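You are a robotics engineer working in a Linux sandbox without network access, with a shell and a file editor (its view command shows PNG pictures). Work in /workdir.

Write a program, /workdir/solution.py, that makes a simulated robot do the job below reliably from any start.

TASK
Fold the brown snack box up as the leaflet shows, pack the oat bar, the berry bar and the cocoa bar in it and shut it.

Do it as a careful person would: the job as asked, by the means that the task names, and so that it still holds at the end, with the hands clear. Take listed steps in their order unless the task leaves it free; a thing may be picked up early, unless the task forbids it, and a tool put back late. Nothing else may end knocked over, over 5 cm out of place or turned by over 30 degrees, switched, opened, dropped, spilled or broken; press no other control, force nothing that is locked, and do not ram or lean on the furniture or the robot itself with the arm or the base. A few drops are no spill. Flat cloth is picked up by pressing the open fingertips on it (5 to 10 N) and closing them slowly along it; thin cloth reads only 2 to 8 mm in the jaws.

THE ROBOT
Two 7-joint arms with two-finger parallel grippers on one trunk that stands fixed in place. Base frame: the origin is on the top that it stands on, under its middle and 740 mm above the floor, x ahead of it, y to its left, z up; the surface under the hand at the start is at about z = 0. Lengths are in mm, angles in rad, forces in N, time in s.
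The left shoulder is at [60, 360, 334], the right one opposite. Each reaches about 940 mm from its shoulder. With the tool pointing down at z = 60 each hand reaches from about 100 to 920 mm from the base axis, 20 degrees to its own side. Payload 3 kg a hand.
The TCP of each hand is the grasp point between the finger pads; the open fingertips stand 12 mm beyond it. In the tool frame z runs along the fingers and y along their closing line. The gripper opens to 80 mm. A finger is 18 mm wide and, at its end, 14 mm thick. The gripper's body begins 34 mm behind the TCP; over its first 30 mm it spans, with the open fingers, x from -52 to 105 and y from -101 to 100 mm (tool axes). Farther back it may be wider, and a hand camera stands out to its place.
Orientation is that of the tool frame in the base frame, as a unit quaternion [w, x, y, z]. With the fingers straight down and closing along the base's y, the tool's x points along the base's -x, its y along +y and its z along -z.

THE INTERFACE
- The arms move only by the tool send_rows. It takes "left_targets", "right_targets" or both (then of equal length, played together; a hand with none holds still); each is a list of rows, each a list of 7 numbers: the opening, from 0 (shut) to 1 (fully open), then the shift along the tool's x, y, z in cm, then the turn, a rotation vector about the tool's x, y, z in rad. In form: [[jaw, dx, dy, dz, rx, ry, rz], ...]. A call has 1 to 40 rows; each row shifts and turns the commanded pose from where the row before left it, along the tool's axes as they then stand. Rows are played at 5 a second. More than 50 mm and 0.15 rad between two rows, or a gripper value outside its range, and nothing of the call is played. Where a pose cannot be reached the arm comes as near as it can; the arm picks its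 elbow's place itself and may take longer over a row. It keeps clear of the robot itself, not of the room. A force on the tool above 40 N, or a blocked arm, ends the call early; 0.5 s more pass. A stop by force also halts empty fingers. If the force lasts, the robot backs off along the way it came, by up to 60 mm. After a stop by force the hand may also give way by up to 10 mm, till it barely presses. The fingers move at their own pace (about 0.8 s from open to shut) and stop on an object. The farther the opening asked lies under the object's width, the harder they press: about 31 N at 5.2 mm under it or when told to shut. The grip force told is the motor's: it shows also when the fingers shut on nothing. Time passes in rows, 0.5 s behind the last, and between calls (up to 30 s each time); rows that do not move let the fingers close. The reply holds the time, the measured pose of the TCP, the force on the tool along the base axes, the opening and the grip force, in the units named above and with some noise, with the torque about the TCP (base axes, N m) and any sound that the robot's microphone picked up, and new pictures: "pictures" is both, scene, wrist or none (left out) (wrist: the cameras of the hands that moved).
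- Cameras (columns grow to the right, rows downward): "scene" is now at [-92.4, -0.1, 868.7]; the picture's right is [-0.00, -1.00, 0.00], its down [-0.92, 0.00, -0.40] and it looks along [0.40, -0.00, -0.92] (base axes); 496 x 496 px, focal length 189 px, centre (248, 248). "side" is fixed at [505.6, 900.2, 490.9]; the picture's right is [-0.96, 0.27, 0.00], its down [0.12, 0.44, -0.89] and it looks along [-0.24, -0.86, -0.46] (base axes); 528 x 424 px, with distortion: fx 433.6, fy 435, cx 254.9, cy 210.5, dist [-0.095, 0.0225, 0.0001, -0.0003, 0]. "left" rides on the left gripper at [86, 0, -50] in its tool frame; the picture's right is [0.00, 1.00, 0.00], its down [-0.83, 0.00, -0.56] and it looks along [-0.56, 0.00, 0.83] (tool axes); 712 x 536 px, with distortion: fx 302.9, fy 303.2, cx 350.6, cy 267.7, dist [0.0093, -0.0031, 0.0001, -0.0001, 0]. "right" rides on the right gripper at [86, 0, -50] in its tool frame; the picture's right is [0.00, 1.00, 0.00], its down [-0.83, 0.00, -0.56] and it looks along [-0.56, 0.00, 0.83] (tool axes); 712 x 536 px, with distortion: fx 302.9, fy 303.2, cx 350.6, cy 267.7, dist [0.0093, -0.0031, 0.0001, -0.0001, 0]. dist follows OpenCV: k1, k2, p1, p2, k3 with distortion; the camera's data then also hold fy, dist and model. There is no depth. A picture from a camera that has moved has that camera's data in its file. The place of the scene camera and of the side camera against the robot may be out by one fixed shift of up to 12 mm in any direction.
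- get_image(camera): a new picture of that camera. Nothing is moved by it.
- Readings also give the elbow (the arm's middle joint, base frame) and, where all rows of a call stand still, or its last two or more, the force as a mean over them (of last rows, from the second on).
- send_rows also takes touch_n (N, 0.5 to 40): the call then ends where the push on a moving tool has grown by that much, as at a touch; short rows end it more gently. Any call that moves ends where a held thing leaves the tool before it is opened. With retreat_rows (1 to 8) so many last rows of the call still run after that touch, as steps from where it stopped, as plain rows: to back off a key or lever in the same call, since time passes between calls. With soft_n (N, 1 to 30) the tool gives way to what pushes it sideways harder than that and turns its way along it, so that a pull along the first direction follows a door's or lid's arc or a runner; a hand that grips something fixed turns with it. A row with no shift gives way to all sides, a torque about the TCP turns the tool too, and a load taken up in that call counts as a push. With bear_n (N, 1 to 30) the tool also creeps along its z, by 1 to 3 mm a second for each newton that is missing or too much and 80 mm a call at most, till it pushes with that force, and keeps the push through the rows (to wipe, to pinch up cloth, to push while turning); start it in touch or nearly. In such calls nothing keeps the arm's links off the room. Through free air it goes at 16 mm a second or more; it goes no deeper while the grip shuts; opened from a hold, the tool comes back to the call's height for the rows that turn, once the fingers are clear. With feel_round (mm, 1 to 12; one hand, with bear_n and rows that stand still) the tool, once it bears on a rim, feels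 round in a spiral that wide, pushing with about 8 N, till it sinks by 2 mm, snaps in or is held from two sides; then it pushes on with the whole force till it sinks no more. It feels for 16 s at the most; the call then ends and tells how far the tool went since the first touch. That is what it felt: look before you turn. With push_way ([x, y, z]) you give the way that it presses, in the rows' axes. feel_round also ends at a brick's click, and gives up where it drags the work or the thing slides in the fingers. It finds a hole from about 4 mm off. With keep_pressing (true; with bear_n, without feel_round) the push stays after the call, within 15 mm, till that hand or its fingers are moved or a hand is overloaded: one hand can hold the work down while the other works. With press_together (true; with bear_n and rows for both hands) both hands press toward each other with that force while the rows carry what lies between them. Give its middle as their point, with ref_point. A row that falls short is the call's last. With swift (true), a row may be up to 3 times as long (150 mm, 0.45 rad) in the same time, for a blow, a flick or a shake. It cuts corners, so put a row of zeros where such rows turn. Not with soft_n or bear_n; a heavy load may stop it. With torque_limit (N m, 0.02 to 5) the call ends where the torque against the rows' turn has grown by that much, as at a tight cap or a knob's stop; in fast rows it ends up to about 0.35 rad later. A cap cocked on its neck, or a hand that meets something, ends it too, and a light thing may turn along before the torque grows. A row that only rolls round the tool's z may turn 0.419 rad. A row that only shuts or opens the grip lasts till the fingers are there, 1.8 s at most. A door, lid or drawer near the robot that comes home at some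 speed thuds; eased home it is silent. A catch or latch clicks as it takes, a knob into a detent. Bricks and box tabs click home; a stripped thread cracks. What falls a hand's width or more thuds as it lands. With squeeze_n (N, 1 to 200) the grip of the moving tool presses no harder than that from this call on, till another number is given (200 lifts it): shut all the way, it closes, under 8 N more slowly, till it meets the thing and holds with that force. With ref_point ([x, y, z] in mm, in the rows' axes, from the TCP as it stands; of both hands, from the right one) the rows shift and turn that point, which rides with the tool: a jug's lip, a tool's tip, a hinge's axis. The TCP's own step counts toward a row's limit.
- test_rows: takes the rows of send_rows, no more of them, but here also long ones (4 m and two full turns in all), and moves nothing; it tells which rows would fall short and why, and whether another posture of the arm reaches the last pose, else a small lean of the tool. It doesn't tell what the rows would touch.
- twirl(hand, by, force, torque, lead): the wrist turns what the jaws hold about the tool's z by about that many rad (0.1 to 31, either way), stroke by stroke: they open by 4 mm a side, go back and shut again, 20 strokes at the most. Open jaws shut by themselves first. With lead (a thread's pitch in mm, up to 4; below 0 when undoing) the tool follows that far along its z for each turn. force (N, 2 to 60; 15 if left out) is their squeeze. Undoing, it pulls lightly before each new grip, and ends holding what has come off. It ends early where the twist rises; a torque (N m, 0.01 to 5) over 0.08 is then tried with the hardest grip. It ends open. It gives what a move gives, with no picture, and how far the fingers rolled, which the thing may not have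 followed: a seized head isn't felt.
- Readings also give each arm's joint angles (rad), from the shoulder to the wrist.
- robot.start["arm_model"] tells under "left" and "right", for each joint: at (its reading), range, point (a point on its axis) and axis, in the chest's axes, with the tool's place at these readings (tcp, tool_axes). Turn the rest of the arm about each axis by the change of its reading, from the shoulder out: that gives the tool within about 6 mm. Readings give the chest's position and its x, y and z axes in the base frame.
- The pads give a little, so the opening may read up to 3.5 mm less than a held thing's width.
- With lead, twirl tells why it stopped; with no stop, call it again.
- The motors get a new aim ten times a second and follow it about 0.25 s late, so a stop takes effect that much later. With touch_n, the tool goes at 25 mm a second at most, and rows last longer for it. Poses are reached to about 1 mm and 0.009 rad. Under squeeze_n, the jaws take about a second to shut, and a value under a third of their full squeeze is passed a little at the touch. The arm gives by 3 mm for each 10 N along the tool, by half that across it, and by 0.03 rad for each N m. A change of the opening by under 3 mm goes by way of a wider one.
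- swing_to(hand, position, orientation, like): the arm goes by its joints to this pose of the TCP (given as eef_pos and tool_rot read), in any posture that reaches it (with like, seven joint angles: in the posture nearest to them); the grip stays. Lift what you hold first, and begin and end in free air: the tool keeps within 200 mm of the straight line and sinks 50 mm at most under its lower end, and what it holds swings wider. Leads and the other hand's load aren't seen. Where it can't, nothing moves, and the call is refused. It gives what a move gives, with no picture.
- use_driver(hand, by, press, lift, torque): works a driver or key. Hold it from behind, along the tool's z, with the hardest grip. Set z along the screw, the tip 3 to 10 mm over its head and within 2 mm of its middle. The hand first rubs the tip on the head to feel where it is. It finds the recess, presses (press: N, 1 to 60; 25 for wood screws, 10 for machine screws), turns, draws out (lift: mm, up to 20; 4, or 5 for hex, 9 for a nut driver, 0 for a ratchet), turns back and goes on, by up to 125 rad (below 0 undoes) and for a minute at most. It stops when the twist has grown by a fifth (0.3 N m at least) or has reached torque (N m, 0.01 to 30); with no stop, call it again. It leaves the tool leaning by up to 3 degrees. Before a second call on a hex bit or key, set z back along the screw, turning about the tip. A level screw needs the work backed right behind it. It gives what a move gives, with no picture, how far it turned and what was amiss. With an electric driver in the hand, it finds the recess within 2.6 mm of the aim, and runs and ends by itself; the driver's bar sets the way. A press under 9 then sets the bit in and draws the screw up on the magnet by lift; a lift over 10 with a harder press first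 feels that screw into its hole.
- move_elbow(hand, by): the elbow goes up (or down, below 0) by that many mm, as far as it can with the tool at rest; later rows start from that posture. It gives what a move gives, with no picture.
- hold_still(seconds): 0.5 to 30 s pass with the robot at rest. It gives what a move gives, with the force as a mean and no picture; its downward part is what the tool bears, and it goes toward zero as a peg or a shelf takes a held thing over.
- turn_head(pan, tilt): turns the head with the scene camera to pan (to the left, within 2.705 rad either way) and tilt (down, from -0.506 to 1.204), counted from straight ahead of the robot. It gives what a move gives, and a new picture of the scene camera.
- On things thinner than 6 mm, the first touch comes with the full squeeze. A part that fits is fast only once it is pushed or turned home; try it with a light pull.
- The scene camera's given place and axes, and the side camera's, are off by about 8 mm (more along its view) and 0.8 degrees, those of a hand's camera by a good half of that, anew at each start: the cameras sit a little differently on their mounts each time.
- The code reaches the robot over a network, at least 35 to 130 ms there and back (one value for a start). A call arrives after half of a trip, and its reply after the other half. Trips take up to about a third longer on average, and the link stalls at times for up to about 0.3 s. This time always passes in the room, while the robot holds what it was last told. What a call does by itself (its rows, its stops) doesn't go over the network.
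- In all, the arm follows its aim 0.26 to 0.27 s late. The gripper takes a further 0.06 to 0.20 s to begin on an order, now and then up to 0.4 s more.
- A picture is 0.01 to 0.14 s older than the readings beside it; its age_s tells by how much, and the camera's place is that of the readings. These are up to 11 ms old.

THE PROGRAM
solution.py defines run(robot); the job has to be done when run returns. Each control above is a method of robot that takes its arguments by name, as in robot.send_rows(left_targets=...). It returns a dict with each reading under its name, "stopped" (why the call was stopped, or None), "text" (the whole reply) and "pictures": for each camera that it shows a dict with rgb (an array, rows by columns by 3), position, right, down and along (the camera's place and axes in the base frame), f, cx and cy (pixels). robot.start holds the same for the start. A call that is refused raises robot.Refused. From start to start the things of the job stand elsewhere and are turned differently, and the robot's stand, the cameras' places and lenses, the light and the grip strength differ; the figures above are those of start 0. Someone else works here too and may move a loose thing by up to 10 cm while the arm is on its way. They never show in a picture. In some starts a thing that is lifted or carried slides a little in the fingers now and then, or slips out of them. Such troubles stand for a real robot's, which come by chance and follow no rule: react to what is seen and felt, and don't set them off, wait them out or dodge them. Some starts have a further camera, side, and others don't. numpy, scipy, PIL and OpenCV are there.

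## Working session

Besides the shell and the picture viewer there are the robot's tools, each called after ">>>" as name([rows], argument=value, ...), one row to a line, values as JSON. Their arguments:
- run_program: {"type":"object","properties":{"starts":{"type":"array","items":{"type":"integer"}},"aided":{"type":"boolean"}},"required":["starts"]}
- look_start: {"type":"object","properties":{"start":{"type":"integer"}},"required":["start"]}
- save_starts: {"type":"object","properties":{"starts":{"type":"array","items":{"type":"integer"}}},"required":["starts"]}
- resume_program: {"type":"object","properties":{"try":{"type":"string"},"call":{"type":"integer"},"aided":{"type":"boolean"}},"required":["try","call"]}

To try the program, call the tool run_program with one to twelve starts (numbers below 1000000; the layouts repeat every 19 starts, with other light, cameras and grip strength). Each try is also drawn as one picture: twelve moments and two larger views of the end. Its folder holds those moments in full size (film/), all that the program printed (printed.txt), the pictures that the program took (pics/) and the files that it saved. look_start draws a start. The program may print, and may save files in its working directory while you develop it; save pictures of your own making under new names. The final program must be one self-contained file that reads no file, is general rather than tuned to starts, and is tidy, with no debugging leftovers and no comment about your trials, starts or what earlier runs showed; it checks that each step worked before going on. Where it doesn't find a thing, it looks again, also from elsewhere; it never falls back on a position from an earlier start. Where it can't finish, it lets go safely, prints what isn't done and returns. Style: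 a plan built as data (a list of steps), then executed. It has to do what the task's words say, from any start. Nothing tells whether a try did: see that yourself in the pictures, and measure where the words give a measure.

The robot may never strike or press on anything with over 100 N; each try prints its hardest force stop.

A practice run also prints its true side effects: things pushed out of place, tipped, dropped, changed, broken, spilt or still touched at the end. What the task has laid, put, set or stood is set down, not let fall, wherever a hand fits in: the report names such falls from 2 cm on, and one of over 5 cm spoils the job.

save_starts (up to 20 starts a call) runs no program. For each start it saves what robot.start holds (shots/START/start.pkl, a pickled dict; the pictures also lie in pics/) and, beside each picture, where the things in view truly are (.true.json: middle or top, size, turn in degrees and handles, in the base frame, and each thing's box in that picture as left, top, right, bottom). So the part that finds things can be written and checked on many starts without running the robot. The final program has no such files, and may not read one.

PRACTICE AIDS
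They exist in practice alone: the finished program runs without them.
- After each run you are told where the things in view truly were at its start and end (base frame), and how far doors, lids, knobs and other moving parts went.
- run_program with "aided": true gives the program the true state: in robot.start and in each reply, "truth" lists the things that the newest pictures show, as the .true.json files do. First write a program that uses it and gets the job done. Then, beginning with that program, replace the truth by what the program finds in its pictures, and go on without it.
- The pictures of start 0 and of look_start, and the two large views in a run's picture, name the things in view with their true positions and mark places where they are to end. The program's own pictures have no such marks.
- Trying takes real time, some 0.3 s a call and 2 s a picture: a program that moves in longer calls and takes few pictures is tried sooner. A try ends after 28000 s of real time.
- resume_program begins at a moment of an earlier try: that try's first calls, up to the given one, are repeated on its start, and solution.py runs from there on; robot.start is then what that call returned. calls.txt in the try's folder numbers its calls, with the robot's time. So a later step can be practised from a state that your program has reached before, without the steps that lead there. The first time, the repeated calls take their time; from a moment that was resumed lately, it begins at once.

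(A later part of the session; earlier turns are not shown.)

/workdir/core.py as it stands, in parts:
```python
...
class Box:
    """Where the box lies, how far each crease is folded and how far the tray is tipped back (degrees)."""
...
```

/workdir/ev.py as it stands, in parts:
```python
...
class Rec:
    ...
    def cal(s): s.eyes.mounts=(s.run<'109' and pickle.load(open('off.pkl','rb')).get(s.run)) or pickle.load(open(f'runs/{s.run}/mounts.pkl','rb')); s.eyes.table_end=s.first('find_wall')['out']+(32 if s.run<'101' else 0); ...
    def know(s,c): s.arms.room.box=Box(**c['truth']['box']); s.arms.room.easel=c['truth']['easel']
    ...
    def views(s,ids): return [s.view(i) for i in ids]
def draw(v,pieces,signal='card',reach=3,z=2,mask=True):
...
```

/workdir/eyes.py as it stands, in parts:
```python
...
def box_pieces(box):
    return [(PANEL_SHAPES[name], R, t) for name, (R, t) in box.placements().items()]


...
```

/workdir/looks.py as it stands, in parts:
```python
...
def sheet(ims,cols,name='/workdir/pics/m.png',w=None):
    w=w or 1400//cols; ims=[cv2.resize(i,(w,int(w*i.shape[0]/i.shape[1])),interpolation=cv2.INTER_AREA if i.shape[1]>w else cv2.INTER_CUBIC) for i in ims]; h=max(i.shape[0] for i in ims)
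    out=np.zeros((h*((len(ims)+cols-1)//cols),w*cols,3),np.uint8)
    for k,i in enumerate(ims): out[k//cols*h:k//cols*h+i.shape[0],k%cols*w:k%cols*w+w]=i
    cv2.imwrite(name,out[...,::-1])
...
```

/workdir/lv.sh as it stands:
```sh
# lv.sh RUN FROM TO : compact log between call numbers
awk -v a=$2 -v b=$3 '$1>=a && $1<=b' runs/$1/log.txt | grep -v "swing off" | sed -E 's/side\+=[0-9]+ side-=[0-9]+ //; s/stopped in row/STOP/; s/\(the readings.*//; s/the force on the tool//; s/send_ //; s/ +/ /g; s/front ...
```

```bash
cd /workdir && cat dbg.py ev.py; ls runs | tail -30
```

```text
import time,pickle,os,functools
np.set_printoptions(suppress=True,precision=1,linewidth=200)
NAMES={'left side':'side+','right side':'side-','left front ear':'front ear+','right front ear':'front ear-','left back ear':'back ear+','right back ear':'back ear-','front wall':'front','wall top':'top','inner wall':'inner','back wall':'back','lid':'lid','lid flap':'flap','left lid wing':'wing+','right lid wing':'wing-'}
LOG=open('log.txt','w'); REC=open('looks00.pkl','wb'); T0=time.time(); STATE={'n':0,'clock':0,'step':'','truth':None}
def log(*a): print(f"{STATE['n']:4d} {STATE['clock']:6.1f}",*a,file=LOG,flush=True)
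def short(b): return f"({b.xy[0]:.1f},{b.xy[1]:.1f},{b.yaw:.1f}) "+' '.join(f"{n.replace('front ear','fe').replace('back ear','be')}={a:.0f}" for n,a in b.angles.items() if abs(a)>1.5)
class Truth:
    def __init__(s): s.box=Box(); s.easel=None; s.bars={}; s.things={}; s.seen=set()
    def note(s,truth):
        piv=[]; box=s.box=s.box.folded({}); tilt=0; s.seen=set()
        for t in truth or []:
            n=t['name'].replace('brown snack box','').strip(); s.seen.add(NAMES.get(n,n))
            if n=='leaflet': s.easel=(np.array(t['centre'][:2]),t['yaw']+90)
            if n=='': box.yaw=(t['yaw']+360)%360-180; tilt=t['tilt']; box.angles['floor']=tilt; box.xy=np.array(t['centre'][:2])+91.5*(1-cos(tilt))*box.R[:2,1]; piv.append((vec(0,0,0),t['centre']))
            if n in NAMES: box.angles[NAMES[n]]=t['now']
            if n.endswith(' bar'): s.bars[n[:-4]]=(Place(*t['centre'][:2],max(0,t['foot_top_z'][0]),t['yaw']),t['tilt'])
            if n=='battery pack' and t['centre'][0]<600: s.things[n]=(rot(Z,t['yaw']),vec(*t['centre']),vec(*t['size'])/2); s.bars['battery']=(Place(*t['centre'][:2],0,t['yaw']+90),0)
        if piv and tilt<1:
            T=Box(angles=box.angles).placements()
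            for t in truth:
                n=NAMES.get(t['name'].replace('brown snack box','').strip())
                if n in ('side+','side-','front','back','lid','flap','top','inner') and (n in ('side+','side-','front','back') or abs(t['pivot'][2])<3):
                    R,o=T[n]; piv.append((o+R@vec(*PANELS[n][1],1.5),t['pivot']))
            if len(piv)>3:
                a=np.array([p[0][:2] for p in piv]); b=np.array([p[1][:2] for p in piv]); za=(a-a.mean(0))@[1,1j]; zb=(b-b.mean(0))@[1,1j]
                yaw=np.degrees(np.angle((zb*za.conj()).sum()))
                if abs(yaw-box.yaw)<0.7: box.yaw=yaw; box.xy=b.mean(0)-rot(Z,yaw)[:2,:2]@a.mean(0)
TRUTH=Truth()
def plain(x):
    if isinstance(x,Box): return {'xy':x.xy,'yaw':x.yaw,'angles':dict(x.angles)}
    if isinstance(x,Place): return tuple(x)
    return x
class Loud:
    def __init__(s,r): s.r=r; s.start=r.start; s.Refused=r.Refused; s.job=None; s.shots=0; TRUTH.note(r.start.get('truth'))
    def __getattr__(s,n):
        def f(**k):
            STATE['n']+=1
            try: r=getattr(s.r,n)(**k)
            except s.r.Refused as e: STATE['n']-=1; log('  REFUSED',n,str(e)[:200]); raise
            STATE['clock']=r.get('clock',STATE['clock'])
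            if n=='get_image':
                TRUTH.note(r.get('truth')); p=dict(r['pictures'][k['camera']]); p['rgb']=cv2.imencode('.png',p['rgb'])[1]; s.shots+=1
                r['pictures'][k['camera']]['id']=s.shots
                pickle.dump(('shot',s.shots,k['camera'],p,{a:b for a,b in {**s.job.arms.reply,**r}.items() if a not in('pictures','text','arm_model')}),REC); REC.flush()
                return r
            h=k.get('hand') or ('left' if 'left_targets' in k else 'right' if 'right_targets' in k else None)
            extra=[l[:220] for l in r['text'].split('\n') if l.strip() and not l.startswith(('left_','right_','left joints','right joints','clock','chest','head','stops so far','hardest')) and 'changed by as much' not in l]
            if h:
                b=s.job.box; log('    ',n[:5],h[0],b.local(vec(*r[h+'_eef_pos'])),'F',vec(*r[h+'_contact_force'])@b.R,'w',r[h+'_width'],*[f'{a}={v}' for a,v in k.items() if a in('bear_n','touch_n','squeeze_n')],*([f"| hold {vec(*r[OTHER[h]+'_contact_force'])@b.R} dq {np.abs(np.array(r[OTHER[h]+'_joint angles'])-s.job.arms.joints(OTHER[h])).max():.3f}"] if OTHER[h] in s.job.arms.engaged else []),*extra)
                q={x:vec(*r[x+'_joint angles'])[None] for x in OTHER}; P,g=s.job.room.gaps(h,q[h],r[h+'_width']/80,False); g['apart']=arms_apart(P,spheres(OTHER[h],q[OTHER[h]],r[OTHER[h]+'_width']/80)[0])
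                g={a:round(v[0]) for a,v in g.items() if v[0]<6 and a in('joints','mast','itself','wall','easel','apart') and not(a=='easel' and 'leaf' in STATE['step'])}
                if g or 'leant' in r['text']: log('     TIGHT',g,q[h][0].round(2).tolist())
            if n=='swing_to' and np.abs(np.array(r[h+'_joint angles'])-k['like']).max()>0.15: log('     swing off',(np.array(r[h+'_joint angles'])-k['like']).round(2).tolist())
            return r
        return f
def why(room,t):
    g=room.gaps(t.way.hand,t.Q,t.way.jaw,False)[1]; g['box']=g['box'][:2]
    if isinstance(t.way.detail,Box): return t.way.hand[0]+f' at {room.box.local(t.way.poses[1][0])} to '+short(t.way.detail)
    return t.way.hand[0]+str(np.round(np.hstack([np.ravel(d) for d in (t.way.detail if isinstance(t.way.detail,tuple) else [t.way.detail or 0])])).astype(int).tolist()).replace(' ','')+''.join(f' {k[:2]}{v.min():.0f}' for k,v in g.items() if v.min()<22)
class TrueEyes:
    def __init__(s,arms): s.arms=arms
    def take(s,*cams):
        out=[]
        for c in cams:
            r=s.arms.robot.get_image(camera=c); out.append({'id':r['pictures'][c].get('id'),'camera':c,'seen':set(TRUTH.seen)})
        return out
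    def has(s,views,n): return any(n in v['seen'] for v in views)
    def find_leaflet(s,views): return TRUTH.easel if s.has(views,'leaflet') else None
    def fit_box(s,views,box,panels=(),expected=None): return TRUTH.box.folded({}) if views else None
    find_box=fit_box
    def calibrate(s,views,box): return box
    def find_bar(s,views,name): return TRUTH.bars[name][0] if s.has(views,name+' bar') or name=='battery' else None
    def find_wall(s,views): return TRUTH.things['battery pack'][1][1]-962
    def on_table(s,P): return np.abs(P[...,1]-s.table_end-610)<600
    def bare(s,views,P): return (block_gap(P[...,None,:],0,TRUTH.things.values())>5)&s.on_table(P)
    mounts=slack=table=table_end=None
    find_thing=find_bar
    def find_table(s,views): return s.find_wall(views)+32
def recorded(E):
    for name in ('find_leaflet','fit_box','find_box','calibrate','find_thing','find_table'):
        def wrapped(s,views,*a,_f=getattr(E,name),_n=name,**kw):
            t=time.time(); out=res=_f(s,views,*a,**kw); share=None
            if _n=='fit_box': share,out=res
            _n={'find_thing':'find_bar','find_table':'find_wall'}.get(_n,_n); ids=[v['id'] if isinstance(v,dict) else v.picture.get('id') for v in views]
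            pickle.dump(('call',_n,ids,[plain(x) for x in a],plain(out),{'box':plain(TRUTH.box),'easel':TRUTH.easel,'bars':{n:(tuple(p),t) for n,(p,t) in TRUTH.bars.items()}},STATE['step'],STATE['n']),REC); REC.flush()
            T=TRUTH.box; e=''
            if isinstance(out,Box): e=f"err {T.local(np.r_[out.xy,0])[:2]} {out.yaw-T.yaw:.1f} "+' '.join(f'{n}{out.angles[n]-T.angles[n]:+.0f}' for n in PANELS if abs(out.angles[n]-T.angles[n])>5)
            elif _n=='find_bar' and out and a[0] in TRUTH.bars: p=TRUTH.bars[a[0]][0]; e=f"err {(vec(*out[:3])-p[:3])@rot(Z,p.yaw)} {wrap(out.yaw-p.yaw,180):.1f}"
            elif _n=='find_leaflet' and out and TRUTH.easel: e=f"err {out[0]-TRUTH.easel[0]} {out[1]-TRUTH.easel[1]:.1f}"
            elif out is None: e='true '+short(T) if 'box' in _n else ''
            if _n!='find_box' or out is None or STATE.get('fit') is not out: log('  ',_n,ids,a[0] if _n=='find_bar' else '',short(out) if isinstance(out,Box) else np.array(out) if isinstance(out,Place) else out,e,'' if share is None else '[%.2f]'%share,f'{time.time()-t:.1f}s')
            if _n=='calibrate': pickle.dump(s.mounts,open('mounts.pkl','wb')); log('     ',s.mounts)
            STATE['fit']=out
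            return res
        setattr(E,name,wrapped)
    return E
def watch():
    begin,carry_out=Arms.begin,Job.carry_out
    def b(s,t): log('   begin',round(t.room),why(s.room,t)); return begin(s,t)
    Arms.begin=b
    init=Trouble.__init__
    def ti(s,m): log('!! TROUBLE',m); print(f"   ! {STATE['n']} {STATE['step']}: {m[:110]}"); init(s,m)
    Trouble.__init__=ti
    def c(s,step):
        global REC; k=(PLAN+TIDYING+LEAVING).index(step); REC=open(f'looks{k:02d}.pkl','ab'); STATE['step']=f"{k} {step.action.__name__}{''.join(' '+str(a) for a in step.arguments[:1])}"
        pickle.dump({'box':plain(s.box),'true':plain(TRUTH.box),'easel':s.room.easel,'home':s.leaflet_home,'wall':s.room.wall,'things':TRUTH.things,'bars':{n:tuple(p) for n,p in s.places.items()},'offsets':(s.eyes.mounts,s.eyes.slack,s.eyes.table,s.eyes.table_end),'clicks':s.arms.clicks,'n':STATE['n'],'clock':STATE['clock']},open(f'state{k}.pkl','wb'))
        log('== STEP',STATE['step'],f'real {time.time()-T0:.0f} cpu {time.process_time():.0f}'); return carry_out(s,step)
    Job.carry_out=c
def dev_run(robot,eyes=None,first=0,last=99,state=None):
    global Eyes
    Eyes=recorded(eyes or TrueEyes); watch(); loud=Loud(robot); job=loud.job=Job(loud)
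    if state:
        s=pickle.load(open(state,'rb')); job.room.box=Box(**s['box']); TRUTH.box=Box(**s['true']); job.room.easel=s['easel']; job.leaflet_home=s['home']; STATE['n']=s['n']; job.room.wall=s['wall']; TRUTH.things=s['things']
        for n,p in s['bars'].items(): job.note(n,Place(*p))
        e=job.eyes; e.mounts,e.slack,e.table,e.table_end=s['offsets']; e.offsets=dict(e.mounts); job.arms.clicks=s['clicks']
    for k,step in enumerate(PLAN+TIDYING+LEAVING):
        if first<=k<=last:
            reason=job.carry_out(step)
            if reason: print('FAILED',k,step.words,reason); break
    log('== END'); print('end',STATE['n'],round(STATE['clock']),'s; real',round(time.time()-T0),'cpu',round(time.process_time()),short(job.box))
    return job
def trace(*words):
    mv=Arms.move
    def move(s,hand,*p,**k):
        r=mv(s,hand,*p,**k)
        if any(w in STATE['step'] for w in words) and p and hand not in s.engaged and (s.engaged or 'shut' in STATE['step']): s.robot.get_image(camera=hand); log('        ',short(TRUTH.box))
        return r
    Arms.move=move
import sys,glob,time
from looks import *
exec(''.join(open('/workdir/'+f).read() for f in('core.py','arms.py','ways.py','eyes.py')))
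np.set_printoptions(suppress=True,precision=2,linewidth=200)
RUNS='100_start22 100_start24 100_start25 100_start26 100_start38 092_start20 092_start42 092_start46 092_start54 090_start23 090_start27 090_start35 090_start36 086_start21'.split()
def short(b): return f"({b.xy[0]:.1f},{b.xy[1]:.1f},{b.yaw:.1f}) "+' '.join(f"{n.replace('front ear','fe').replace('back ear','be')}={a:.0f}" for n,a in b.angles.items() if abs(a)>1.5)
class Rec:
    def __init__(s,run):
        s.run=run; s.shots,s.calls=load(run); s.arms=Arms.__new__(Arms); s.arms.room=Room(); s.eyes=Eyes(s.arms)
        c=s.first('find_leaflet'); s.views(c['ids'])
    def cal(s): s.eyes.mounts=(s.run<'109' and pickle.load(open('off.pkl','rb')).get(s.run)) or pickle.load(open(f'runs/{s.run}/mounts.pkl','rb')); s.eyes.table_end=s.first('find_wall')['out']+(32 if s.run<'101' else 0); s.eyes.offsets=dict(s.eyes.mounts); s.eyes.slack=.2
    def know(s,c): s.arms.room.box=Box(**c['truth']['box']); s.arms.room.easel=c['truth']['easel']
    def first(s,fn): return next(c for c in s.calls if c['fn']==fn)
    def view(s,i):
        sh=s.shots[i]; s.arms.reply=sh['readings']; s.arms.jaw={h:s.arms.width(h)/80 for h in OTHER}; v=s.eyes.view(sh['camera'],pic(sh)); v.id=i; return v
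    def views(s,ids): return [s.view(i) for i in ids]
def draw(v,pieces,signal='card',reach=3,z=2,mask=True):
    im=cv2.resize(v.picture['rgb'],None,fx=z,fy=z,interpolation=cv2.INTER_CUBIC)
    if mask:
        m=cv2.resize(np.uint8(v.robot<3000),None,fx=8*z,fy=8*z,interpolation=cv2.INTER_NEAREST)[:im.shape[0],:im.shape[1]]; cv2.drawContours(im,cv2.findContours(m,1,2)[0],-1,(0,200,255),1)
    if pieces:
        e=v.edges(pieces,signal,reach); R,t=(np.array([p[i] for p in pieces])[e.piece] for i in(1,2)); P=(R@e.local[...,None])[...,0]+t
        for px,f,c in zip(v.project(P)[0],e.free,e.contrast): cv2.circle(im,tuple(np.int32((px+.5)*z-.5)),max(1,z-0),((0,255,0) if c>.5 else (255,0,0)) if f else ((255,255,0) if c>.5 else (255,0,255)),-1)
    return label(im,str(getattr(v,'id','')))
110_start82
110_start83
110_start84
110_start85
110_start86
110_start87
111_start101
111_start88
111_start89
111_start90
111_start91
111_start92
111_start93
111_start94
111_start95
111_start96
111_start97
111_start98
112_start100
112_start102
112_start103
112_start104
112_start105
112_start106
112_start107
112_start108
112_start109
112_start111
112_start92
112_start99
```

```bash
cd /workdir && grep -n "STEP\|TROUBLE" runs/112_start100/log.txt | tail -32 | cut -c1-200; grep -n "STEP\|TROUBLE" runs/112_start108/log.txt | cut -c1-160 | head -12
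```

```text
1:   0    0.0 == STEP 0 find_things real 0 cpu 0
11:   7    7.4 == STEP 1 move_leaflet real 22 cpu 3
27:  23   30.1 == STEP 2 calibrate real 66 cpu 5
53:  53   73.1 == STEP 3 clear_bar oat real 172 cpu 15
76:  73  113.4 == STEP 4 clear_bar berry real 248 cpu 24
95:  91  143.3 == STEP 5 clear_bar cocoa real 299 cpu 29
97:  91  143.3 == STEP 6 fold_side side+ real 300 cpu 29
154: 148  249.0 == STEP 7 fold_side side- real 469 cpu 37
196: 189  316.8 == STEP 8 fold_ear front ear- real 564 cpu 39
216: 209  348.5 == STEP 9 fold_ear front ear+ real 600 cpu 41
238: 231  388.6 == STEP 10 fold_ear back ear+ real 650 cpu 44
270: 262  443.6 == STEP 11 fold_ear back ear- real 714 cpu 48
298: 290  490.3 == STEP 12 raise_front real 756 cpu 50
340: 330  548.6 == STEP 13 roll_over real 816 cpu 53
375: 364  601.1 == STEP 14 raise_back real 872 cpu 55
473: 462  803.1 == STEP 15 fold_on_lid flap real 1115 cpu 61
519: 506  869.5 == STEP 16 fold_on_lid wing+ real 1185 cpu 63
568: 553  945.2 == STEP 17 fold_on_lid wing- real 1265 cpu 66
613: 596 1017.0 == STEP 18 pack oat real 1351 cpu 70
647: 629 1064.8 == STEP 19 pack berry real 1412 cpu 73
677: 659 1104.4 == STEP 20 pack cocoa real 1458 cpu 75
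685: 667 1115.8 !! TROUBLE the right hand was stopped: stopped in row 2 (right hand): the force on the tool passed its limit at 40 N (the readings are from after the stop); the commanded pose is now t
708: 690 1154.1 !! TROUBLE the right hand was stopped: stopped in row 7 (right hand): the force on the tool passed its limit at 40 N (the readings are from after the stop); the commanded pose is now t
747: 730 1205.3 !! TROUBLE the cocoa bar is not where it was
758: 743 1218.1 !! TROUBLE the cocoa bar does not lie in its place in the box
788: 784 1262.9 !! TROUBLE the cocoa bar is nowhere to be seen
803: 803 1281.6 !! TROUBLE the cocoa bar does not lie in its place in the box
833: 844 1326.1 !! TROUBLE the cocoa bar is nowhere to be seen
863: 885 1373.1 !! TROUBLE the cocoa bar is nowhere to be seen
1:   0    0.0 == STEP 0 find_things real 0 cpu 0
10:   7    6.2 == STEP 1 move_leaflet real 19 cpu 3
26:  23   30.3 == STEP 2 calibrate real 70 cpu 5
49:  51   72.9 == STEP 3 clear_bar oat real 176 cpu 14
53:  51   72.9 == STEP 4 clear_bar berry real 182 cpu 17
71:  68  105.7 == STEP 5 clear_bar cocoa real 238 cpu 21
73:  68  105.7 == STEP 6 fold_side side+ real 238 cpu 22
128: 123  212.6 == STEP 7 fold_side side- real 425 cpu 28
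170: 164  279.8 == STEP 8 fold_ear front ear- real 527 cpu 30
191: 185  312.2 == STEP 9 fold_ear front ear+ real 566 cpu 32
214: 208  352.6 == STEP 10 fold_ear back ear+ real 610 cpu 34
248: 241  410.0 == STEP 11 fold_ear back ear- real 683 cpu 38
```

```bash
cd /workdir && sh lv.sh 112_start100 659 745 230
```

```text
 659 1104.4 fit_box [131] (314.9,34.8,0.1) fe+=83 fe-=83 be+=85 be-=84 front=88 top=77 inner=82 back=29 flap=60 wing+=93 wing-=91 err [-0.3 0.6] 0.1 fe+-7 fe--7 inner-15 [0.98] 0.1s
 659 1104.4 find_bar [131] berry [316.3 11.8 3. 180. ] err [-0.3 -1.8 0. ] 0.0 0.2s
 659 1104.4 == STEP 20 pack cocoa real 1458 cpu 75
 660 1107.4 swing r [ 14.2 -413.2 370.1] F [1.3 0.3 0. ] w 79.6
 663 1107.4 find_bar [132, 133, 134] cocoa [ 534.2 -466.1 0. 150.1] err [ 0.2 -0.9 0. ] 0.1 0.9s
 663 1107.4 begin 22 r[534,-466,0,330,0] ah2
 664 1109.9 r [ 14.5 -413. 370.1] F [ 0.7 -0.5 -0.7] w 51.6
 665 1114.4 swing r [ 220.3 -500.7 183.8] F [1.1 1.9 6.5] w 51.6
 666 1114.4 find_bar [135] cocoa [ 535.2 -467. 0. 149.7] err [-1. -0.6 0. ] -0.3 0.4s
 667 1115.8 r [ 224.1 -502.1 178. ] F [ 0.1 -0.5 0.6] w 51.6 STOP 2 (right hand): passed its limit at 40 N 
 667 1115.8 !! TROUBLE the right hand was stopped: STOP 2 (right hand): passed its limit at 40 N 
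 668 1120.4 swing r [ 15. -412.7 370.1] F [-0.4 -0.1 -0.2] w 51.6
 669 1123.3 swing l [ 58.2 -0.3 248.9] F [ 0.3 -0.7 -1.1] w 79.4
 671 1123.3 fit_box [136, 137] (314.8,34.2,0.2) fe+=82 fe-=83 be+=86 be-=84 front=87 top=77 inner=82 back=29 flap=60 wing+=93 wing-=91 err [-0.4 0. ] 0.2 fe+-7 fe--7 top-5 inner-15 [0.98] 0.1s
 672 1126.6 swing l [-33.4 495.8 380. ] F [ 0.6 -0.5 0.2] w 79.4
 675 1126.6 find_bar [138, 139, 140] cocoa [ 533.9 -465.8 0. 150.2] err [ 0.7 -1. 0. ] 0.2 0.9s
 675 1126.6 begin 22 r[534,-466,0,330,0] ah2 ea22
 676 1132.4 swing r [ 218.4 -500.4 182.7] F [2. 0.9 3.8] w 51.6
 677 1132.4 find_bar [141] cocoa [ 535.1 -466.9 0. 149.7] err [-0.9 -0.6 0. ] -0.3 0.3s
 678 1134.3 r [ 218. -501.8 57.4] F [-0.2 -0.5 1. ] w 51.6
 679 1136.4 r [ 218.5 -501.4 19.9] F [ 0.3 0.5 -0.4] w 51.6 touch_n=4
 680 1138.0 r [ 218.5 -501.5 19.8] F [-0.3 -0.4 0.4] w 35.9 squeeze_n=16
 681 1140.4 r [ 218.9 -501.7 180.7] F [ 0.6 -0.8 -0.4] w 35.9
 682 1141.8 swing r [ 133.7 -504.3 217.7] F [-0.5 -0.1 -0.7] w 35.9
 683 1143.1 swing r [ 50.7 -500.7 231. ] F [-0.1 -0.6 1.9] w 35.9
 684 1144.6 swing r [ 119.7 -342.3 237.4] F [-0.8 -0.6 0.4] w 35.9
 685 1146.0 swing r [ 103.9 -146.5 238.6] F [ 0.2 -1.3 -1. ] w 35.9
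 686 1147.5 swing r [-15.1 37.8 234. ] F [ 0.3 -0.4 -1. ] w 35.9
 687 1148.5 swing r [ -0.2 38.2 184.3] F [ 0.3 0.7 -0.1] w 35.9
 689 1148.5 fit_box [142, 143] (315.4,34.3,0.1) fe+=82 fe-=83 be+=86 be-=84 front=87 top=77 inner=82 back=29 lid=85 flap=61 wing+=93 wing-=109 err [ 135.3 -128.9] -10.9 fe+-7 fe--7 top-5 inner-15 back-6 lid+86 wing-+16 [0.09] 2.4s
 689 1148.5 fit_box [142, 143] (156.4,133.1,11.5) fe+=82 fe-=83 be+=86 be-=84 front=87 top=77 inner=82 back=33 flap=60 wing+=89 wing-=90 err [-1.9 -1.5] 0.5 side--5 fe+-7 fe--7 top-5 inner-15 wing+-6 [0.35] 0.4s
 689 1148.5 find_box [142, 143] None true (158.0,135.0,11.0) fe+=90 fe-=90 be+=85 be-=84 front=89 top=82 inner=97 back=35 flap=58 wing+=94 wing-=93 3.5s
 690 1154.1 r [-0.2 37.7 96.5] F [ 0.4 1. -0.4] w 35.9 STOP 7 (right hand): passed its limit at 40 N 
 690 1154.1 !! TROUBLE the right hand was stopped: STOP 7 (right hand): passed its limit at 40 N 
 692 1157.0 r [-0. 37.9 87.9] F [ 0.4 -0.9 -0.7] w 35.9 touch_n=3
 693 1158.0 r [-0. 37.9 88.2] F [ 0.3 -0.5 0.4] w 47.4 squeeze_n=200
 694 1159.2 r [-0. 37.9 88.2] F [0.7 0.1 0. ] w 79.7
 695 1161.0 swing r [-58.4 -0.1 248.9] F [-0.4 0.3 -0.1] w 79.8
 697 1161.0 fit_box [144, 145] (314.0,18.5,-5.0) fe+=82 fe-=83 be+=86 be-=84 front=88 top=76 inner=82 back=30 lid=105 flap=60 wing+=93 wing-=91 err [ 130.7 -145.2] -16.6 side+-29 side-+15 fe+-7 fe--7 top-5 inner-15 back-5 lid+107 
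 697 1161.0 fit_box [144, 145] (156.9,134.8,11.2) fe+=82 fe-=83 be+=85 be-=84 front=87 top=77 inner=82 back=34 flap=59 wing+=92 wing-=91 err [-0. 0.1] -0.3 fe+-8 fe--7 top-5 inner-15 [0.99] 0.1s
 697 1161.0 begin 37 r[89,0,-90,45,2]
 698 1166.2 r [ 78.4 -118.4 249.1] F [-0.7 -0.4 0.4] w 40.1
 699 1168.2 swing r [89.4 0.3 84.8] F [ 0.5 -0.3 -0.7] w 40.1
 700 1168.2 fit_box [146] (156.7,135.2,11.2) fe+=82 fe-=83 be+=86 be-=84 front=87 top=77 inner=82 back=34 flap=59 wing+=92 wing-=91 err [-0.2 0.6] -0.3 fe+-8 fe--7 top-5 inner-15 [1.00] 0.1s
 701 1169.2 r [89.9 0.5 45.1] F [0.2 0.7 1.2] w 40.1
 702 1170.4 r [89.8 0.2 45. ] F [ 0.6 1. -0.3] w 2.6
 703 1172.4 r [155.9 -75. 45.4] F [-0.6 0.4 0.5] w 2.6
 704 1173.6 r [88.2 -0.8 45.3] F [-0.3 -0.3 -0.6] w 40.4
 705 1174.3 r [88.6 -1.4 84.8] F [0.2 0.2 0.5] w 40.4
 706 1174.3 fit_box [147] (236.2,84.3,5.1) fe+=82 fe-=83 be+=86 be-=84 front=87 top=77 inner=82 back=34 flap=59 wing+=92 wing-=91 err [-1.7 0.9] 0.1 fe+-8 fe--7 top-5 inner-15 [0.98] 0.1s
 706 1174.3 begin 37 r[-89,50,90,45,1]
 707 1179.1 swing r [-89.2 50. 84.8] F [-0. -0.5 0.1] w 40.4
 708 1179.1 fit_box [148] (238.1,84.4,5.1) fe+=83 fe-=84 be+=86 be-=84 front=87 top=77 inner=82 back=34 flap=59 wing+=92 wing-=91 err [0.2 0.7] 0.1 fe+-6 fe--6 top-5 inner-15 [0.97] 0.1s
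 709 1180.1 r [-88.2 49.6 45.7] F [-0.4 -0.5 0.2] w 40.4
 710 1181.3 r [-88.2 49.4 44.6] F [0.2 0.9 0.4] w 2.4
 711 1183.3 r [-11. -0.4 44.7] F [ 0.1 -0.2 0.2] w 2.4
 712 1184.4 r [-88.7 49.9 44.7] F [0.4 0. 0. ] w 40.5
 713 1185.2 r [-89.1 50.4 84.5] F [-0.8 0.5 1. ] w 40.5
 714 1185.2 fit_box [149] (314.9,33.5,-0.0) fe+=84 fe-=84 be+=86 be-=84 front=87 top=77 inner=82 back=34 flap=59 wing+=92 wing-=91 err [0.7 0.7] -0.0 fe+-6 fe--5 top-5 inner-15 [0.98] 0.1s
 715 1190.5 swing r [ 15.5 -411.5 369.9] F [-0.8 0.2 0.6] w 40.5
 718 1190.5 find_bar [150, 151, 152] cocoa None 0.7s
 719 1193.5 swing l [ 65.2 377.3 319.6] F [-0. 0.5 0.5] w 79.4
 721 1193.5 find_bar [153, 154] cocoa None 0.6s
 722 1196.1 swing l [-35.9 497.2 379.6] F [-0.4 0.1 -0.4] w 79.4
 723 1197.4 r [ 15.7 -411.3 369.9] F [-0.6 0.1 -0.7] w 79.9
 724 1199.5 swing r [ 144. -483.6 319.3] F [0.4 0.1 0.6] w 79.9
 726 1199.5 find_bar [155, 156] cocoa [329.3 15.6 3. 173.5] err [ 73.3 -98.4 3. ] -60.5 0.5s
 726 1199.5 begin 58 r[329,16,3,173,0]
 727 1201.5 r [ 143.8 -483.4 319.4] F [ 0.1 -0.2 0. ] w 52.0
 728 1203.8 swing r [ 74.8 -137.4 242. ] F [ 0.2 -0.9 -0.2] w 52.0
 729 1205.3 swing r [ 14.2 -17.4 91.7] F [-0.2 -0.4 -0.3] w 52.0
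 730 1205.3 find_bar [157] cocoa None 0.1s
 730 1205.3 !! TROUBLE the cocoa bar is not where it was
 731 1206.9 r [ 14.4 -17.6 91.8] F [-0.4 -0. 0.1] w 79.9
 732 1208.8 swing r [ 58.1 0.2 249.3] F [0.5 0.2 1.7] w 79.9
 734 1208.8 fit_box [158, 159] (314.5,33.3,0.1) fe+=83 fe-=83 be+=87 be-=84 front=88 top=76 inner=82 back=34 flap=59 wing+=94 wing-=91 err [0.3 0.5] 0.1 fe+-6 fe--6 top-6 inner-15 [0.98] 0.2s
 735 1211.8 swing r [ 14.9 -411.7 369.7] F [-0.2 -0.4 -0.9] w 79.9
 738 1211.8 find_bar [160, 161, 162] cocoa None 0.7s
 739 1214.8 swing l [ 66.8 377.4 319.7] F [-0. -0.3 0.1] w 79.4
 741 1214.8 find_bar [163, 164] cocoa [326.3 38.8 3. -1.1] err [ 56.3 -114.5 3. ] -55.1 0.6s
 742 1218.1 swing l [ 50.3 -29.8 239.1] F [0.1 0.3 0.4] w 79.4
 743 1218.1 fit_box [165] (314.1,33.0,0.1) fe+=83 fe-=83 be+=88 be-=84 front=88 top=76 inner=82 back=34 flap=59 wing+=92 wing-=91 err [-0.1 0.2] 0.1 fe+-7 fe--6 top-6 inner-15 [0.98] 0.1s
 743 1218.1 find_bar [165] cocoa None 0.2s
 743 1218.1 !! TROUBLE the cocoa bar does not lie in its place in the box
 744 1219.3 swing l [ 50.7 -29. 249.5] F [-0.1 0.4 -0.5] w 79.4
```

```bash
cd /workdir && grep -n "TROUBLE" runs/112_start108/log.txt | cut -c1-200; grep -n "STEP 1[89]\|STEP 2" runs/112_start108/log.txt
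```

```text
547: 522  864.3 !! TROUBLE the right arm was stopped: stopped (right hand): the force on the tool passed its limit at 40 N (the readings are from after the stop); the commanded pose is now the measure
575: 549  911.4 !! TROUBLE the oat bar is hard to reach
590: 563  932.6 !! TROUBLE the oat bar is not in the fingers
26:  23   30.3 == STEP 2 calibrate real 70 cpu 5
528: 506  834.4 == STEP 18 pack oat real 1149 cpu 57
623: 594  973.7 == STEP 19 pack berry real 1296 cpu 77
653: 622 1011.5 == STEP 20 pack cocoa real 1338 cpu 80
678: 645 1044.3 == STEP 21 shut real 1379 cpu 83
711: 679 1096.4 == STEP 22 make_way_for_leaflet real 1456 cpu 87
723: 690 1117.3 == STEP 23 put_leaflet_back real 1475 cpu 88
740: 710 1145.3 == STEP 24 withdraw real 1509 cpu 90
```

```bash
cd /workdir && sh lv.sh 112_start108 506 596 230; sed -n 49,53p runs/112_start108/log.txt | cut -c1-250
```

```text
 506 834.4 fit_box [94, 95] (302.3,228.8,-0.6) fe+=87 fe-=83 be+=84 be-=83 front=85 top=81 inner=84 back=30 flap=61 wing+=95 wing-=91 err [-1.1 -0.6] 0.3 fe--6 top-5 inner-9 [0.99] 0.3s
 506 834.4 == STEP 18 pack oat real 1149 cpu 57
 506 834.4 begin 37 r[-89,-50,90,45,1]
 507 838.4 swing l [-26. 301.4 380.5] F [-0.2 0.6 0.5] w 80.0
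 508 839.6 r [ 34.2 -606.1 369.9] F [-0.4 0.7 0.2] w 40.0
 509 844.5 swing r [-88.8 -49.8 85.3] F [0.2 0.6 0.1] w 40.0
 510 844.5 fit_box [96] (303.9,228.8,-0.6) fe+=87 fe-=83 be+=84 be-=82 front=85 top=81 inner=84 back=30 lid=-2 flap=61 wing+=95 wing-=91 err [ 0.5 -0.6] 0.3 fe--6 top-5 inner-9 [0.99] 0.1s
 511 845.7 r [-89.1 -50.3 44.3] F [ 1. -0.2 1.2] w 40.0
 512 846.9 r [-89.6 -50.2 44.5] F [-0.1 0.3 0.1] w 2.1
 513 850.2 r [ -73.8 -246. 44.8] F [0.1 2.3 5. ] w 2.1
 514 852.2 r [-88.5 -49.7 44.8] F [0.2 0.3 0.3] w 40.1
 515 853.2 r [-89.8 -50.8 85.1] F [0.3 0.9 0. ] w 40.1
 516 853.2 fit_box [97] (315.1,33.2,0.2) fe+=87 fe-=83 be+=85 be-=82 front=85 top=81 inner=84 back=30 flap=61 wing+=95 wing-=91 err [ 0.9 -1.2] 0.0 fe--6 top-5 inner-9 [0.99] 0.1s
 517 858.8 swing r [ 13.2 -411. 370. ] F [-0.9 -0.7 0.5] w 40.1
 520 858.8 find_bar [98, 99, 100] oat [361.6 392.7 0. -2.4] err [0.4 1.3 0. ] -0.4 0.6s
 520 858.8 begin 7 r[362,393,0,-2,-18]
 521 861.3 r [ 13.3 -410.9 369.9] F [-0.3 -0.4 -0.3] w 52.3
 522 864.3 swing r [222. 10.2 283.1] F [-3.6 -1.9 7.9] w 50.7 stopped (right hand): passed its limit at 40 N 
 522 864.3 TIGHT {'easel': 6} [0.79, 0.4, 0.04, 1.65, -0.45, 1.34, -0.94]
 522 864.3 !! TROUBLE the right arm was stopped: stopped (right hand): passed its limit at 40 N 
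 523 866.4 r [221.8 10.2 282.7] F [ 0.5 -0.5 -0.2] w 79.7
 524 868.1 swing r [-29.3 50.1 309.6] F [ 0.3 0.2 -0.1] w 79.7
 525 869.0 swing r [-28.7 50.8 249.3] F [-0.1 -0.7 0.4] w 79.7
 527 869.0 fit_box [101, 102] (314.4,33.1,0.1) fe+=87 fe-=83 be+=85 be-=84 front=87 top=81 inner=84 back=31 lid=-2 flap=60 wing+=95 wing-=90 err [ 0.2 -1.3] -0.1 fe--7 top-6 inner-9 [0.96] 0.1s
 527 869.0 fit_box [101, 102] (314.1,32.3,0.1) fe+=87 fe-=83 be+=86 be-=84 front=87 top=81 inner=84 back=31 lid=-2 flap=60 wing+=95 wing-=90 err [-0.1 -2.1] -0.1 fe--6 top-6 inner-9 [0.96] 0.1s
 527 869.0 find_box [101, 102] (314.4,33.1,0.1) fe+=87 fe-=83 be+=85 be-=84 front=87 top=81 inner=84 back=31 lid=-2 flap=60 wing+=95 wing-=90 err [ 0.2 -1.3] -0.1 fe--7 top-6 inner-9 0.8s
 528 872.9 swing r [ 15.3 -411. 370.1] F [ 0.8 -1. 0. ] w 79.7
 531 872.9 find_bar [103, 104, 105] oat [361.6 393. 0. -2.2] err [0.4 1. 0. ] -0.2 0.7s
 531 872.9 begin 7 r[362,393,0,-2,-18]
 532 875.8 r [ 15.3 -411.1 369.7] F [-0.1 -0.3 0. ] w 52.1
 533 880.1 swing r [ 47.1 360.1 90.9] F [ 0.4 -0.3 0.5] w 52.1
 534 880.1 find_bar [106] oat [362.3 392.7 0. -2.3] err [-0.4 1.3 0. ] -0.3 0.2s
 535 881.2 r [ 50.1 359.5 64.7] F [0.4 0.9 2.2] w 52.1
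 536 883.7 r [ 48.3 359.6 20.7] F [ 0.3 -0.4 0.2] w 52.1 touch_n=4
 537 885.3 r [ 48.2 359.5 20.7] F [-0.1 -0.6 -0.5] w 35.8 squeeze_n=16
 538 886.5 r [ 47. 358.8 63.3] F [ 0.2 -1.4 -0.8] w 35.8
 539 895.2 swing r [139. 326.1 203.5] F [ 0.5 -0.2 -0.1] w 35.8
 540 897.5 swing r [354.1 -24.8 299.6] F [-0.5 0.4 -1. ] w 36.0
 541 899.0 swing r [ 305.6 -407. 346.8] F [-0.7 0.1 -0.2] w 36.0
 542 901.3 swing r [ 75.3 -617.1 325.4] F [ 0.5 0.5 -0.1] w 36.0
 543 902.6 swing r [ 70. -669. 248.4] F [-0.7 1.2 -0.7] w 36.0
 544 903.9 swing r [ 47.7 -670.4 156. ] F [ 0.2 0.4 -0.1] w 36.0
 545 905.2 swing r [ -4.6 -617.3 65.9] F [-0.5 0.3 -0.8] w 36.0
 546 906.4 r [ -4.7 -617.4 44.4] F [ 0.1 -0.3 -0.8] w 35.9
 547 908.3 r [ -4.3 -617.5 20.9] F [-0.2 -0.3 0.7] w 35.9 touch_n=3
 548 910.5 r [ -5.2 -617.5 21.8] F [ 0.5 -0.2 0.2] w 48.1 squeeze_n=200
 549 911.4 r [ -7.9 -616.4 84.3] F [ 0.7 -0.6 0.5] w 48.1
 549 911.4 !! TROUBLE the oat bar is hard to reach
 550 914.5 swing r [ 14.5 -411.3 370.6] F [ 1.2 0.2 -0.6] w 48.1
 551 917.4 swing l [ 58.1 -0.3 249.5] F [ 0.7 -0.1 0.6] w 80.0
 553 917.4 fit_box [107, 108] (314.3,33.5,0.1) fe+=87 fe-=82 be+=85 be-=84 front=87 top=80 inner=84 back=30 lid=-2 flap=60 wing+=95 wing-=90 err [ 0.1 -0.9] -0.0 fe--7 top-6 inner-9 [0.95] 0.1s
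 553 917.4 fit_box [107, 108] (314.3,33.8,0.1) fe+=87 fe-=83 be+=85 be-=84 front=87 top=80 inner=84 back=30 lid=-2 flap=60 wing+=95 wing-=90 err [ 0.1 -0.6] -0.0 fe--7 top-6 inner-9 [0.94] 0.1s
 553 917.4 find_box [107, 108] (314.3,33.5,0.1) fe+=87 fe-=82 be+=85 be-=84 front=87 top=80 inner=84 back=30 lid=-2 flap=60 wing+=95 wing-=90 err [ 0.1 -0.9] -0.0 fe--7 top-6 inner-9 1.0s
 554 921.5 swing l [-33. 496.7 380.3] F [-0.1 -0.7 -0.4] w 80.0
 557 921.5 find_bar [109, 110, 111] oat [ 309.7 -584.7 0. 91.1] err [-0.7 1.4 0. ] 0.1 0.8s
 557 921.5 begin 25 r[310,-585,0,91,0]
 558 923.7 r [ 14.1 -412. 370.4] F [ 0.5 -0.5 0.6] w 51.6
 559 925.6 swing r [ -6.7 -618.3 181.7] F [-1. 0.4 -0.2] w 51.6
 560 925.6 find_bar [112] oat [ 311.3 -584.3 0. 91.1] err [-0.3 -0.3 0. ] 0.1 0.3s
 561 927.6 r [ -3.5 -616.7 60.5] F [-0. -0.8 0.3] w 51.6
 562 929.6 r [ -4.3 -615.8 31.3] F [ 0.2 -0. 0.2] w 51.6 touch_n=4
 563 932.6 r [ -4.6 -615.9 31.2] F [-0.5 0.2 3.6] w 0.1 squeeze_n=16
 563 932.6 !! TROUBLE the oat bar is not in the fingers
 565 935.5 r [ -4.4 -616.2 31.1] F [0.5 0.2 3.6] w 45.7 squeeze_n=200
 566 936.5 r [ -6.1 -615.8 83.4] F [-0.1 -0.5 0. ] w 45.8
 567 938.9 swing r [ 14.4 -411.4 369.7] F [ 0.1 0.9 -0.4] w 45.8
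 568 941.9 swing l [ 57.7 -0.2 249. ] F [-0.3 0.1 0.7] w 80.0
 570 941.9 fit_box [113, 114] (314.4,33.5,0.2) fe+=87 fe-=82 be+=85 be-=85 front=87 top=80 inner=84 back=30 lid=-2 flap=61 wing+=95 wing-=90 err [ 0.2 -0.9] 0.0 fe--8 top-6 inner-9 [0.94] 0.1s
 570 941.9 fit_box [113, 114] (314.4,33.6,0.2) fe+=87 fe-=82 be+=85 be-=85 front=87 top=80 inner=84 back=30 lid=-2 flap=60 wing+=95 wing-=90 err [ 0.2 -0.8] 0.0 fe--8 top-6 inner-9 [0.94] 0.3s
 570 941.9 find_box [113, 114] (314.4,33.5,0.2) fe+=87 fe-=82 be+=85 be-=85 front=87 top=80 inner=84 back=30 lid=-2 flap=61 wing+=95 wing-=90 err [ 0.2 -0.9] 0.0 fe--8 top-6 inner-9 1.2s
 571 946.0 swing l [-33. 496.6 380.4] F [0.3 0.4 0.4] w 80.0
 574 946.0 find_bar [115, 116, 117] oat [ 263.3 -629.7 0. 86.9] err [0.3 0.7 0. ] -0.1 0.6s
 574 946.0 begin 27 r[263,-630,0,87,0]
 575 948.0 r [ 14.1 -411.6 369.8] F [ 0.4 -0.3 -0.2] w 51.5
 576 950.0 swing r [ -52.7 -663.3 181.8] F [ 0.4 -0. 1.4] w 51.5
 577 950.0 find_bar [118] oat [ 264.7 -629.3 0. 87. ] err [ 0.8 -0.6 0. ] 0.0 0.2s
 578 951.8 r [ -51.9 -661.3 59.2] F [-0.1 -1.5 0.1] w 51.5
 579 953.9 r [ -51.4 -661.1 19.5] F [-0. -0.4 0. ] w 51.5 touch_n=4
 580 955.7 r [ -51.8 -661.4 19.4] F [ 0.5 0.3 -0.5] w 35.6 squeeze_n=16
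 581 958.1 r [ -52.2 -662.5 182.1] F [-0.4 0. 0. ] w 35.6
 582 959.8 swing r [ 89.6 -508.5 202.9] F [-0.1 0.3 -0.1] w 35.6
 583 961.4 swing r [ 114.4 -277.8 219.7] F [-0.2 -0.7 -0.6] w 35.6
 584 962.8 swing r [-15.1 -61.7 234.6] F [ 0.1 0.4 -0.2] w 35.6
 585 963.9 swing r [ -0.1 -62.3 183.8] F [ 0.2 -0.4 -0.4] w 35.6
 587 963.9 fit_box [119, 120] (314.2,33.5,0.1) fe+=87 fe-=81 be+=85 be-=85 front=85 top=80 inner=84 back=30 flap=61 wing+=97 wing-=89 err [ 0. -0.9] -0.1 fe--8 top-6 inner-9 [0.97] 0.1s
 588 966.4 r [ 1.3 -61.8 47.8] F [-0.8 -0.2 -1.8] w 35.6
 589 968.0 r [ 1.4 -61.4 23.1] F [ 0.1 -0.4 -0.9] w 35.6 touch_n=3
 590 969.5 r [ 1.4 -61.3 22.8] F [ 0.3 -0. -1.1] w 47.6 squeeze_n=200
 591 970.4 r [ 1. -61.8 84.6] F [ 0.3 -0. -0.7] w 47.6
 592 971.7 r [ 1.2 -61.7 84.3] F [-0.5 0.2 -0.7] w 79.3
 593 973.7 swing r [ 57.9 0.1 239.6] F [0. 0.2 0.2] w 79.3
 594 973.7 fit_box [121] (314.8,33.2,0.0) fe+=87 fe-=82 be+=85 be-=85 front=87 top=80 inner=84 back=30 lid=-2 flap=61 wing+=96 wing-=90 err [ 0.6 -1.2] -0.1 fe--8 top-7 inner-9 [0.94] 0.1s
 594 973.7 fit_box [121] (315.2,32.7,0.0) fe+=87 fe-=82 be+=86 be-=85 front=87 top=80 inner=84 back=30 lid=-2 flap=61 wing+=96 wing-=90 err [ 1. -1.7] -0.1 fe--8 top-7 inner-9 [0.94] 0.1s
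 594 973.7 find_box [121] (314.8,33.2,0.0) fe+=87 fe-=82 be+=85 be-=85 front=87 top=80 inner=84 back=30 lid=-2 flap=61 wing+=96 wing-=90 err [ 0.6 -1.2] -0.1 fe--8 top-7 inner-9 0.6s
 594 973.7 find_bar [121] oat [317.5 -28.5 3. -0.2] err [0.5 0.5 0. ] -0.2 0.4s
 594 973.7 == STEP 19 pack berry real 1296 cpu 77
 595 977.4 swing r [ 14.7 -411.6 370.4] F [-0.2 -0.4 0.4] w 79.3
  51   72.9 == STEP 3 clear_bar oat real 176 cpu 14
  51   72.9    find_bar [19, 20, 21] oat [361.2 392.7   0.   -2.4] err [0.7 1.3 0. ] -0.4  1.9s
  51   72.9    find_bar [19, 20, 21] berry [343.9 257.3   0.  106.5] err [0.3 0.1 0. ] 0.5  2.3s
  51   72.9    find_bar [19, 20, 21] cocoa [ 466.5 -474.1    0.    70.3] err [1.8 1.2 0. ] -0.7  2.2s
  51   72.9 == STEP 4 clear_bar berry real 182 cpu 17
```

```bash
cd /workdir && cat > t1.py <<'E'
from ev import *
r=Rec('112_start100'); r.cal()
c=[c for c in r.calls if c['ids']==[142,143]][0]; r.know(c); r.arms.room.carrier='right'
vs=r.views([142,143]); b=Box(**c['truth']['box'])
ims=[draw(v,box_pieces(b),z=1) for v in vs]
r.arms.room.carrier=None
ims+=[draw(v,None,z=1) for v in r.views([132,135])]
sheet(ims)
E
OMP_NUM_THREADS=1 python t1.py; sed -n 1,40p looks.py
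```

```text
import pickle,cv2,numpy as np
def load(run):
    import glob
    shots={}; calls=[]
    for name in sorted(glob.glob(f'/workdir/runs/{run}/looks*.pkl')):
        f=open(name,'rb')
        try:
            while True:
                r=pickle.load(f)
                if r[0]=='shot': shots[r[1]]={'camera':r[2],'pic':r[3],'readings':r[4]}
                else:
                    calls.append(dict(zip(('fn','ids','args','out','truth','step','n'),r[1:])))
                    for i in r[2]:
                        if i in shots: shots[i].setdefault('step',r[6])
        except (EOFError,pickle.UnpicklingError): pass
    return shots,calls
def pic(s):
    p=dict(s['pic']); p['rgb']=cv2.imdecode(p['rgb'],1); return p
def sheet(ims,cols,name='/workdir/pics/m.png',w=None):
    w=w or 1400//cols; ims=[cv2.resize(i,(w,int(w*i.shape[0]/i.shape[1])),interpolation=cv2.INTER_AREA if i.shape[1]>w else cv2.INTER_CUBIC) for i in ims]; h=max(i.shape[0] for i in ims)
    out=np.zeros((h*((len(ims)+cols-1)//cols),w*cols,3),np.uint8)
    for k,i in enumerate(ims): out[k//cols*h:k//cols*h+i.shape[0],k%cols*w:k%cols*w+w]=i
    cv2.imwrite(name,out[...,::-1])
def label(im,t): im=np.ascontiguousarray(im); cv2.putText(im,t,(3,14),0,0.45,(255,255,0),1,cv2.LINE_AA); return imTraceback (most recent call last):
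  File "/workdir/t1.py", line 8, in <module>
    sheet(ims)
    ~~~~~^^^^^
TypeError: sheet() missing 1 required positional argument: 'cols'
```

```bash
cd /workdir && sed -i 's/sheet(ims)/sheet(ims,2)/' t1.py && OMP_NUM_THREADS=1 python t1.py
```

```text
(no output)
```

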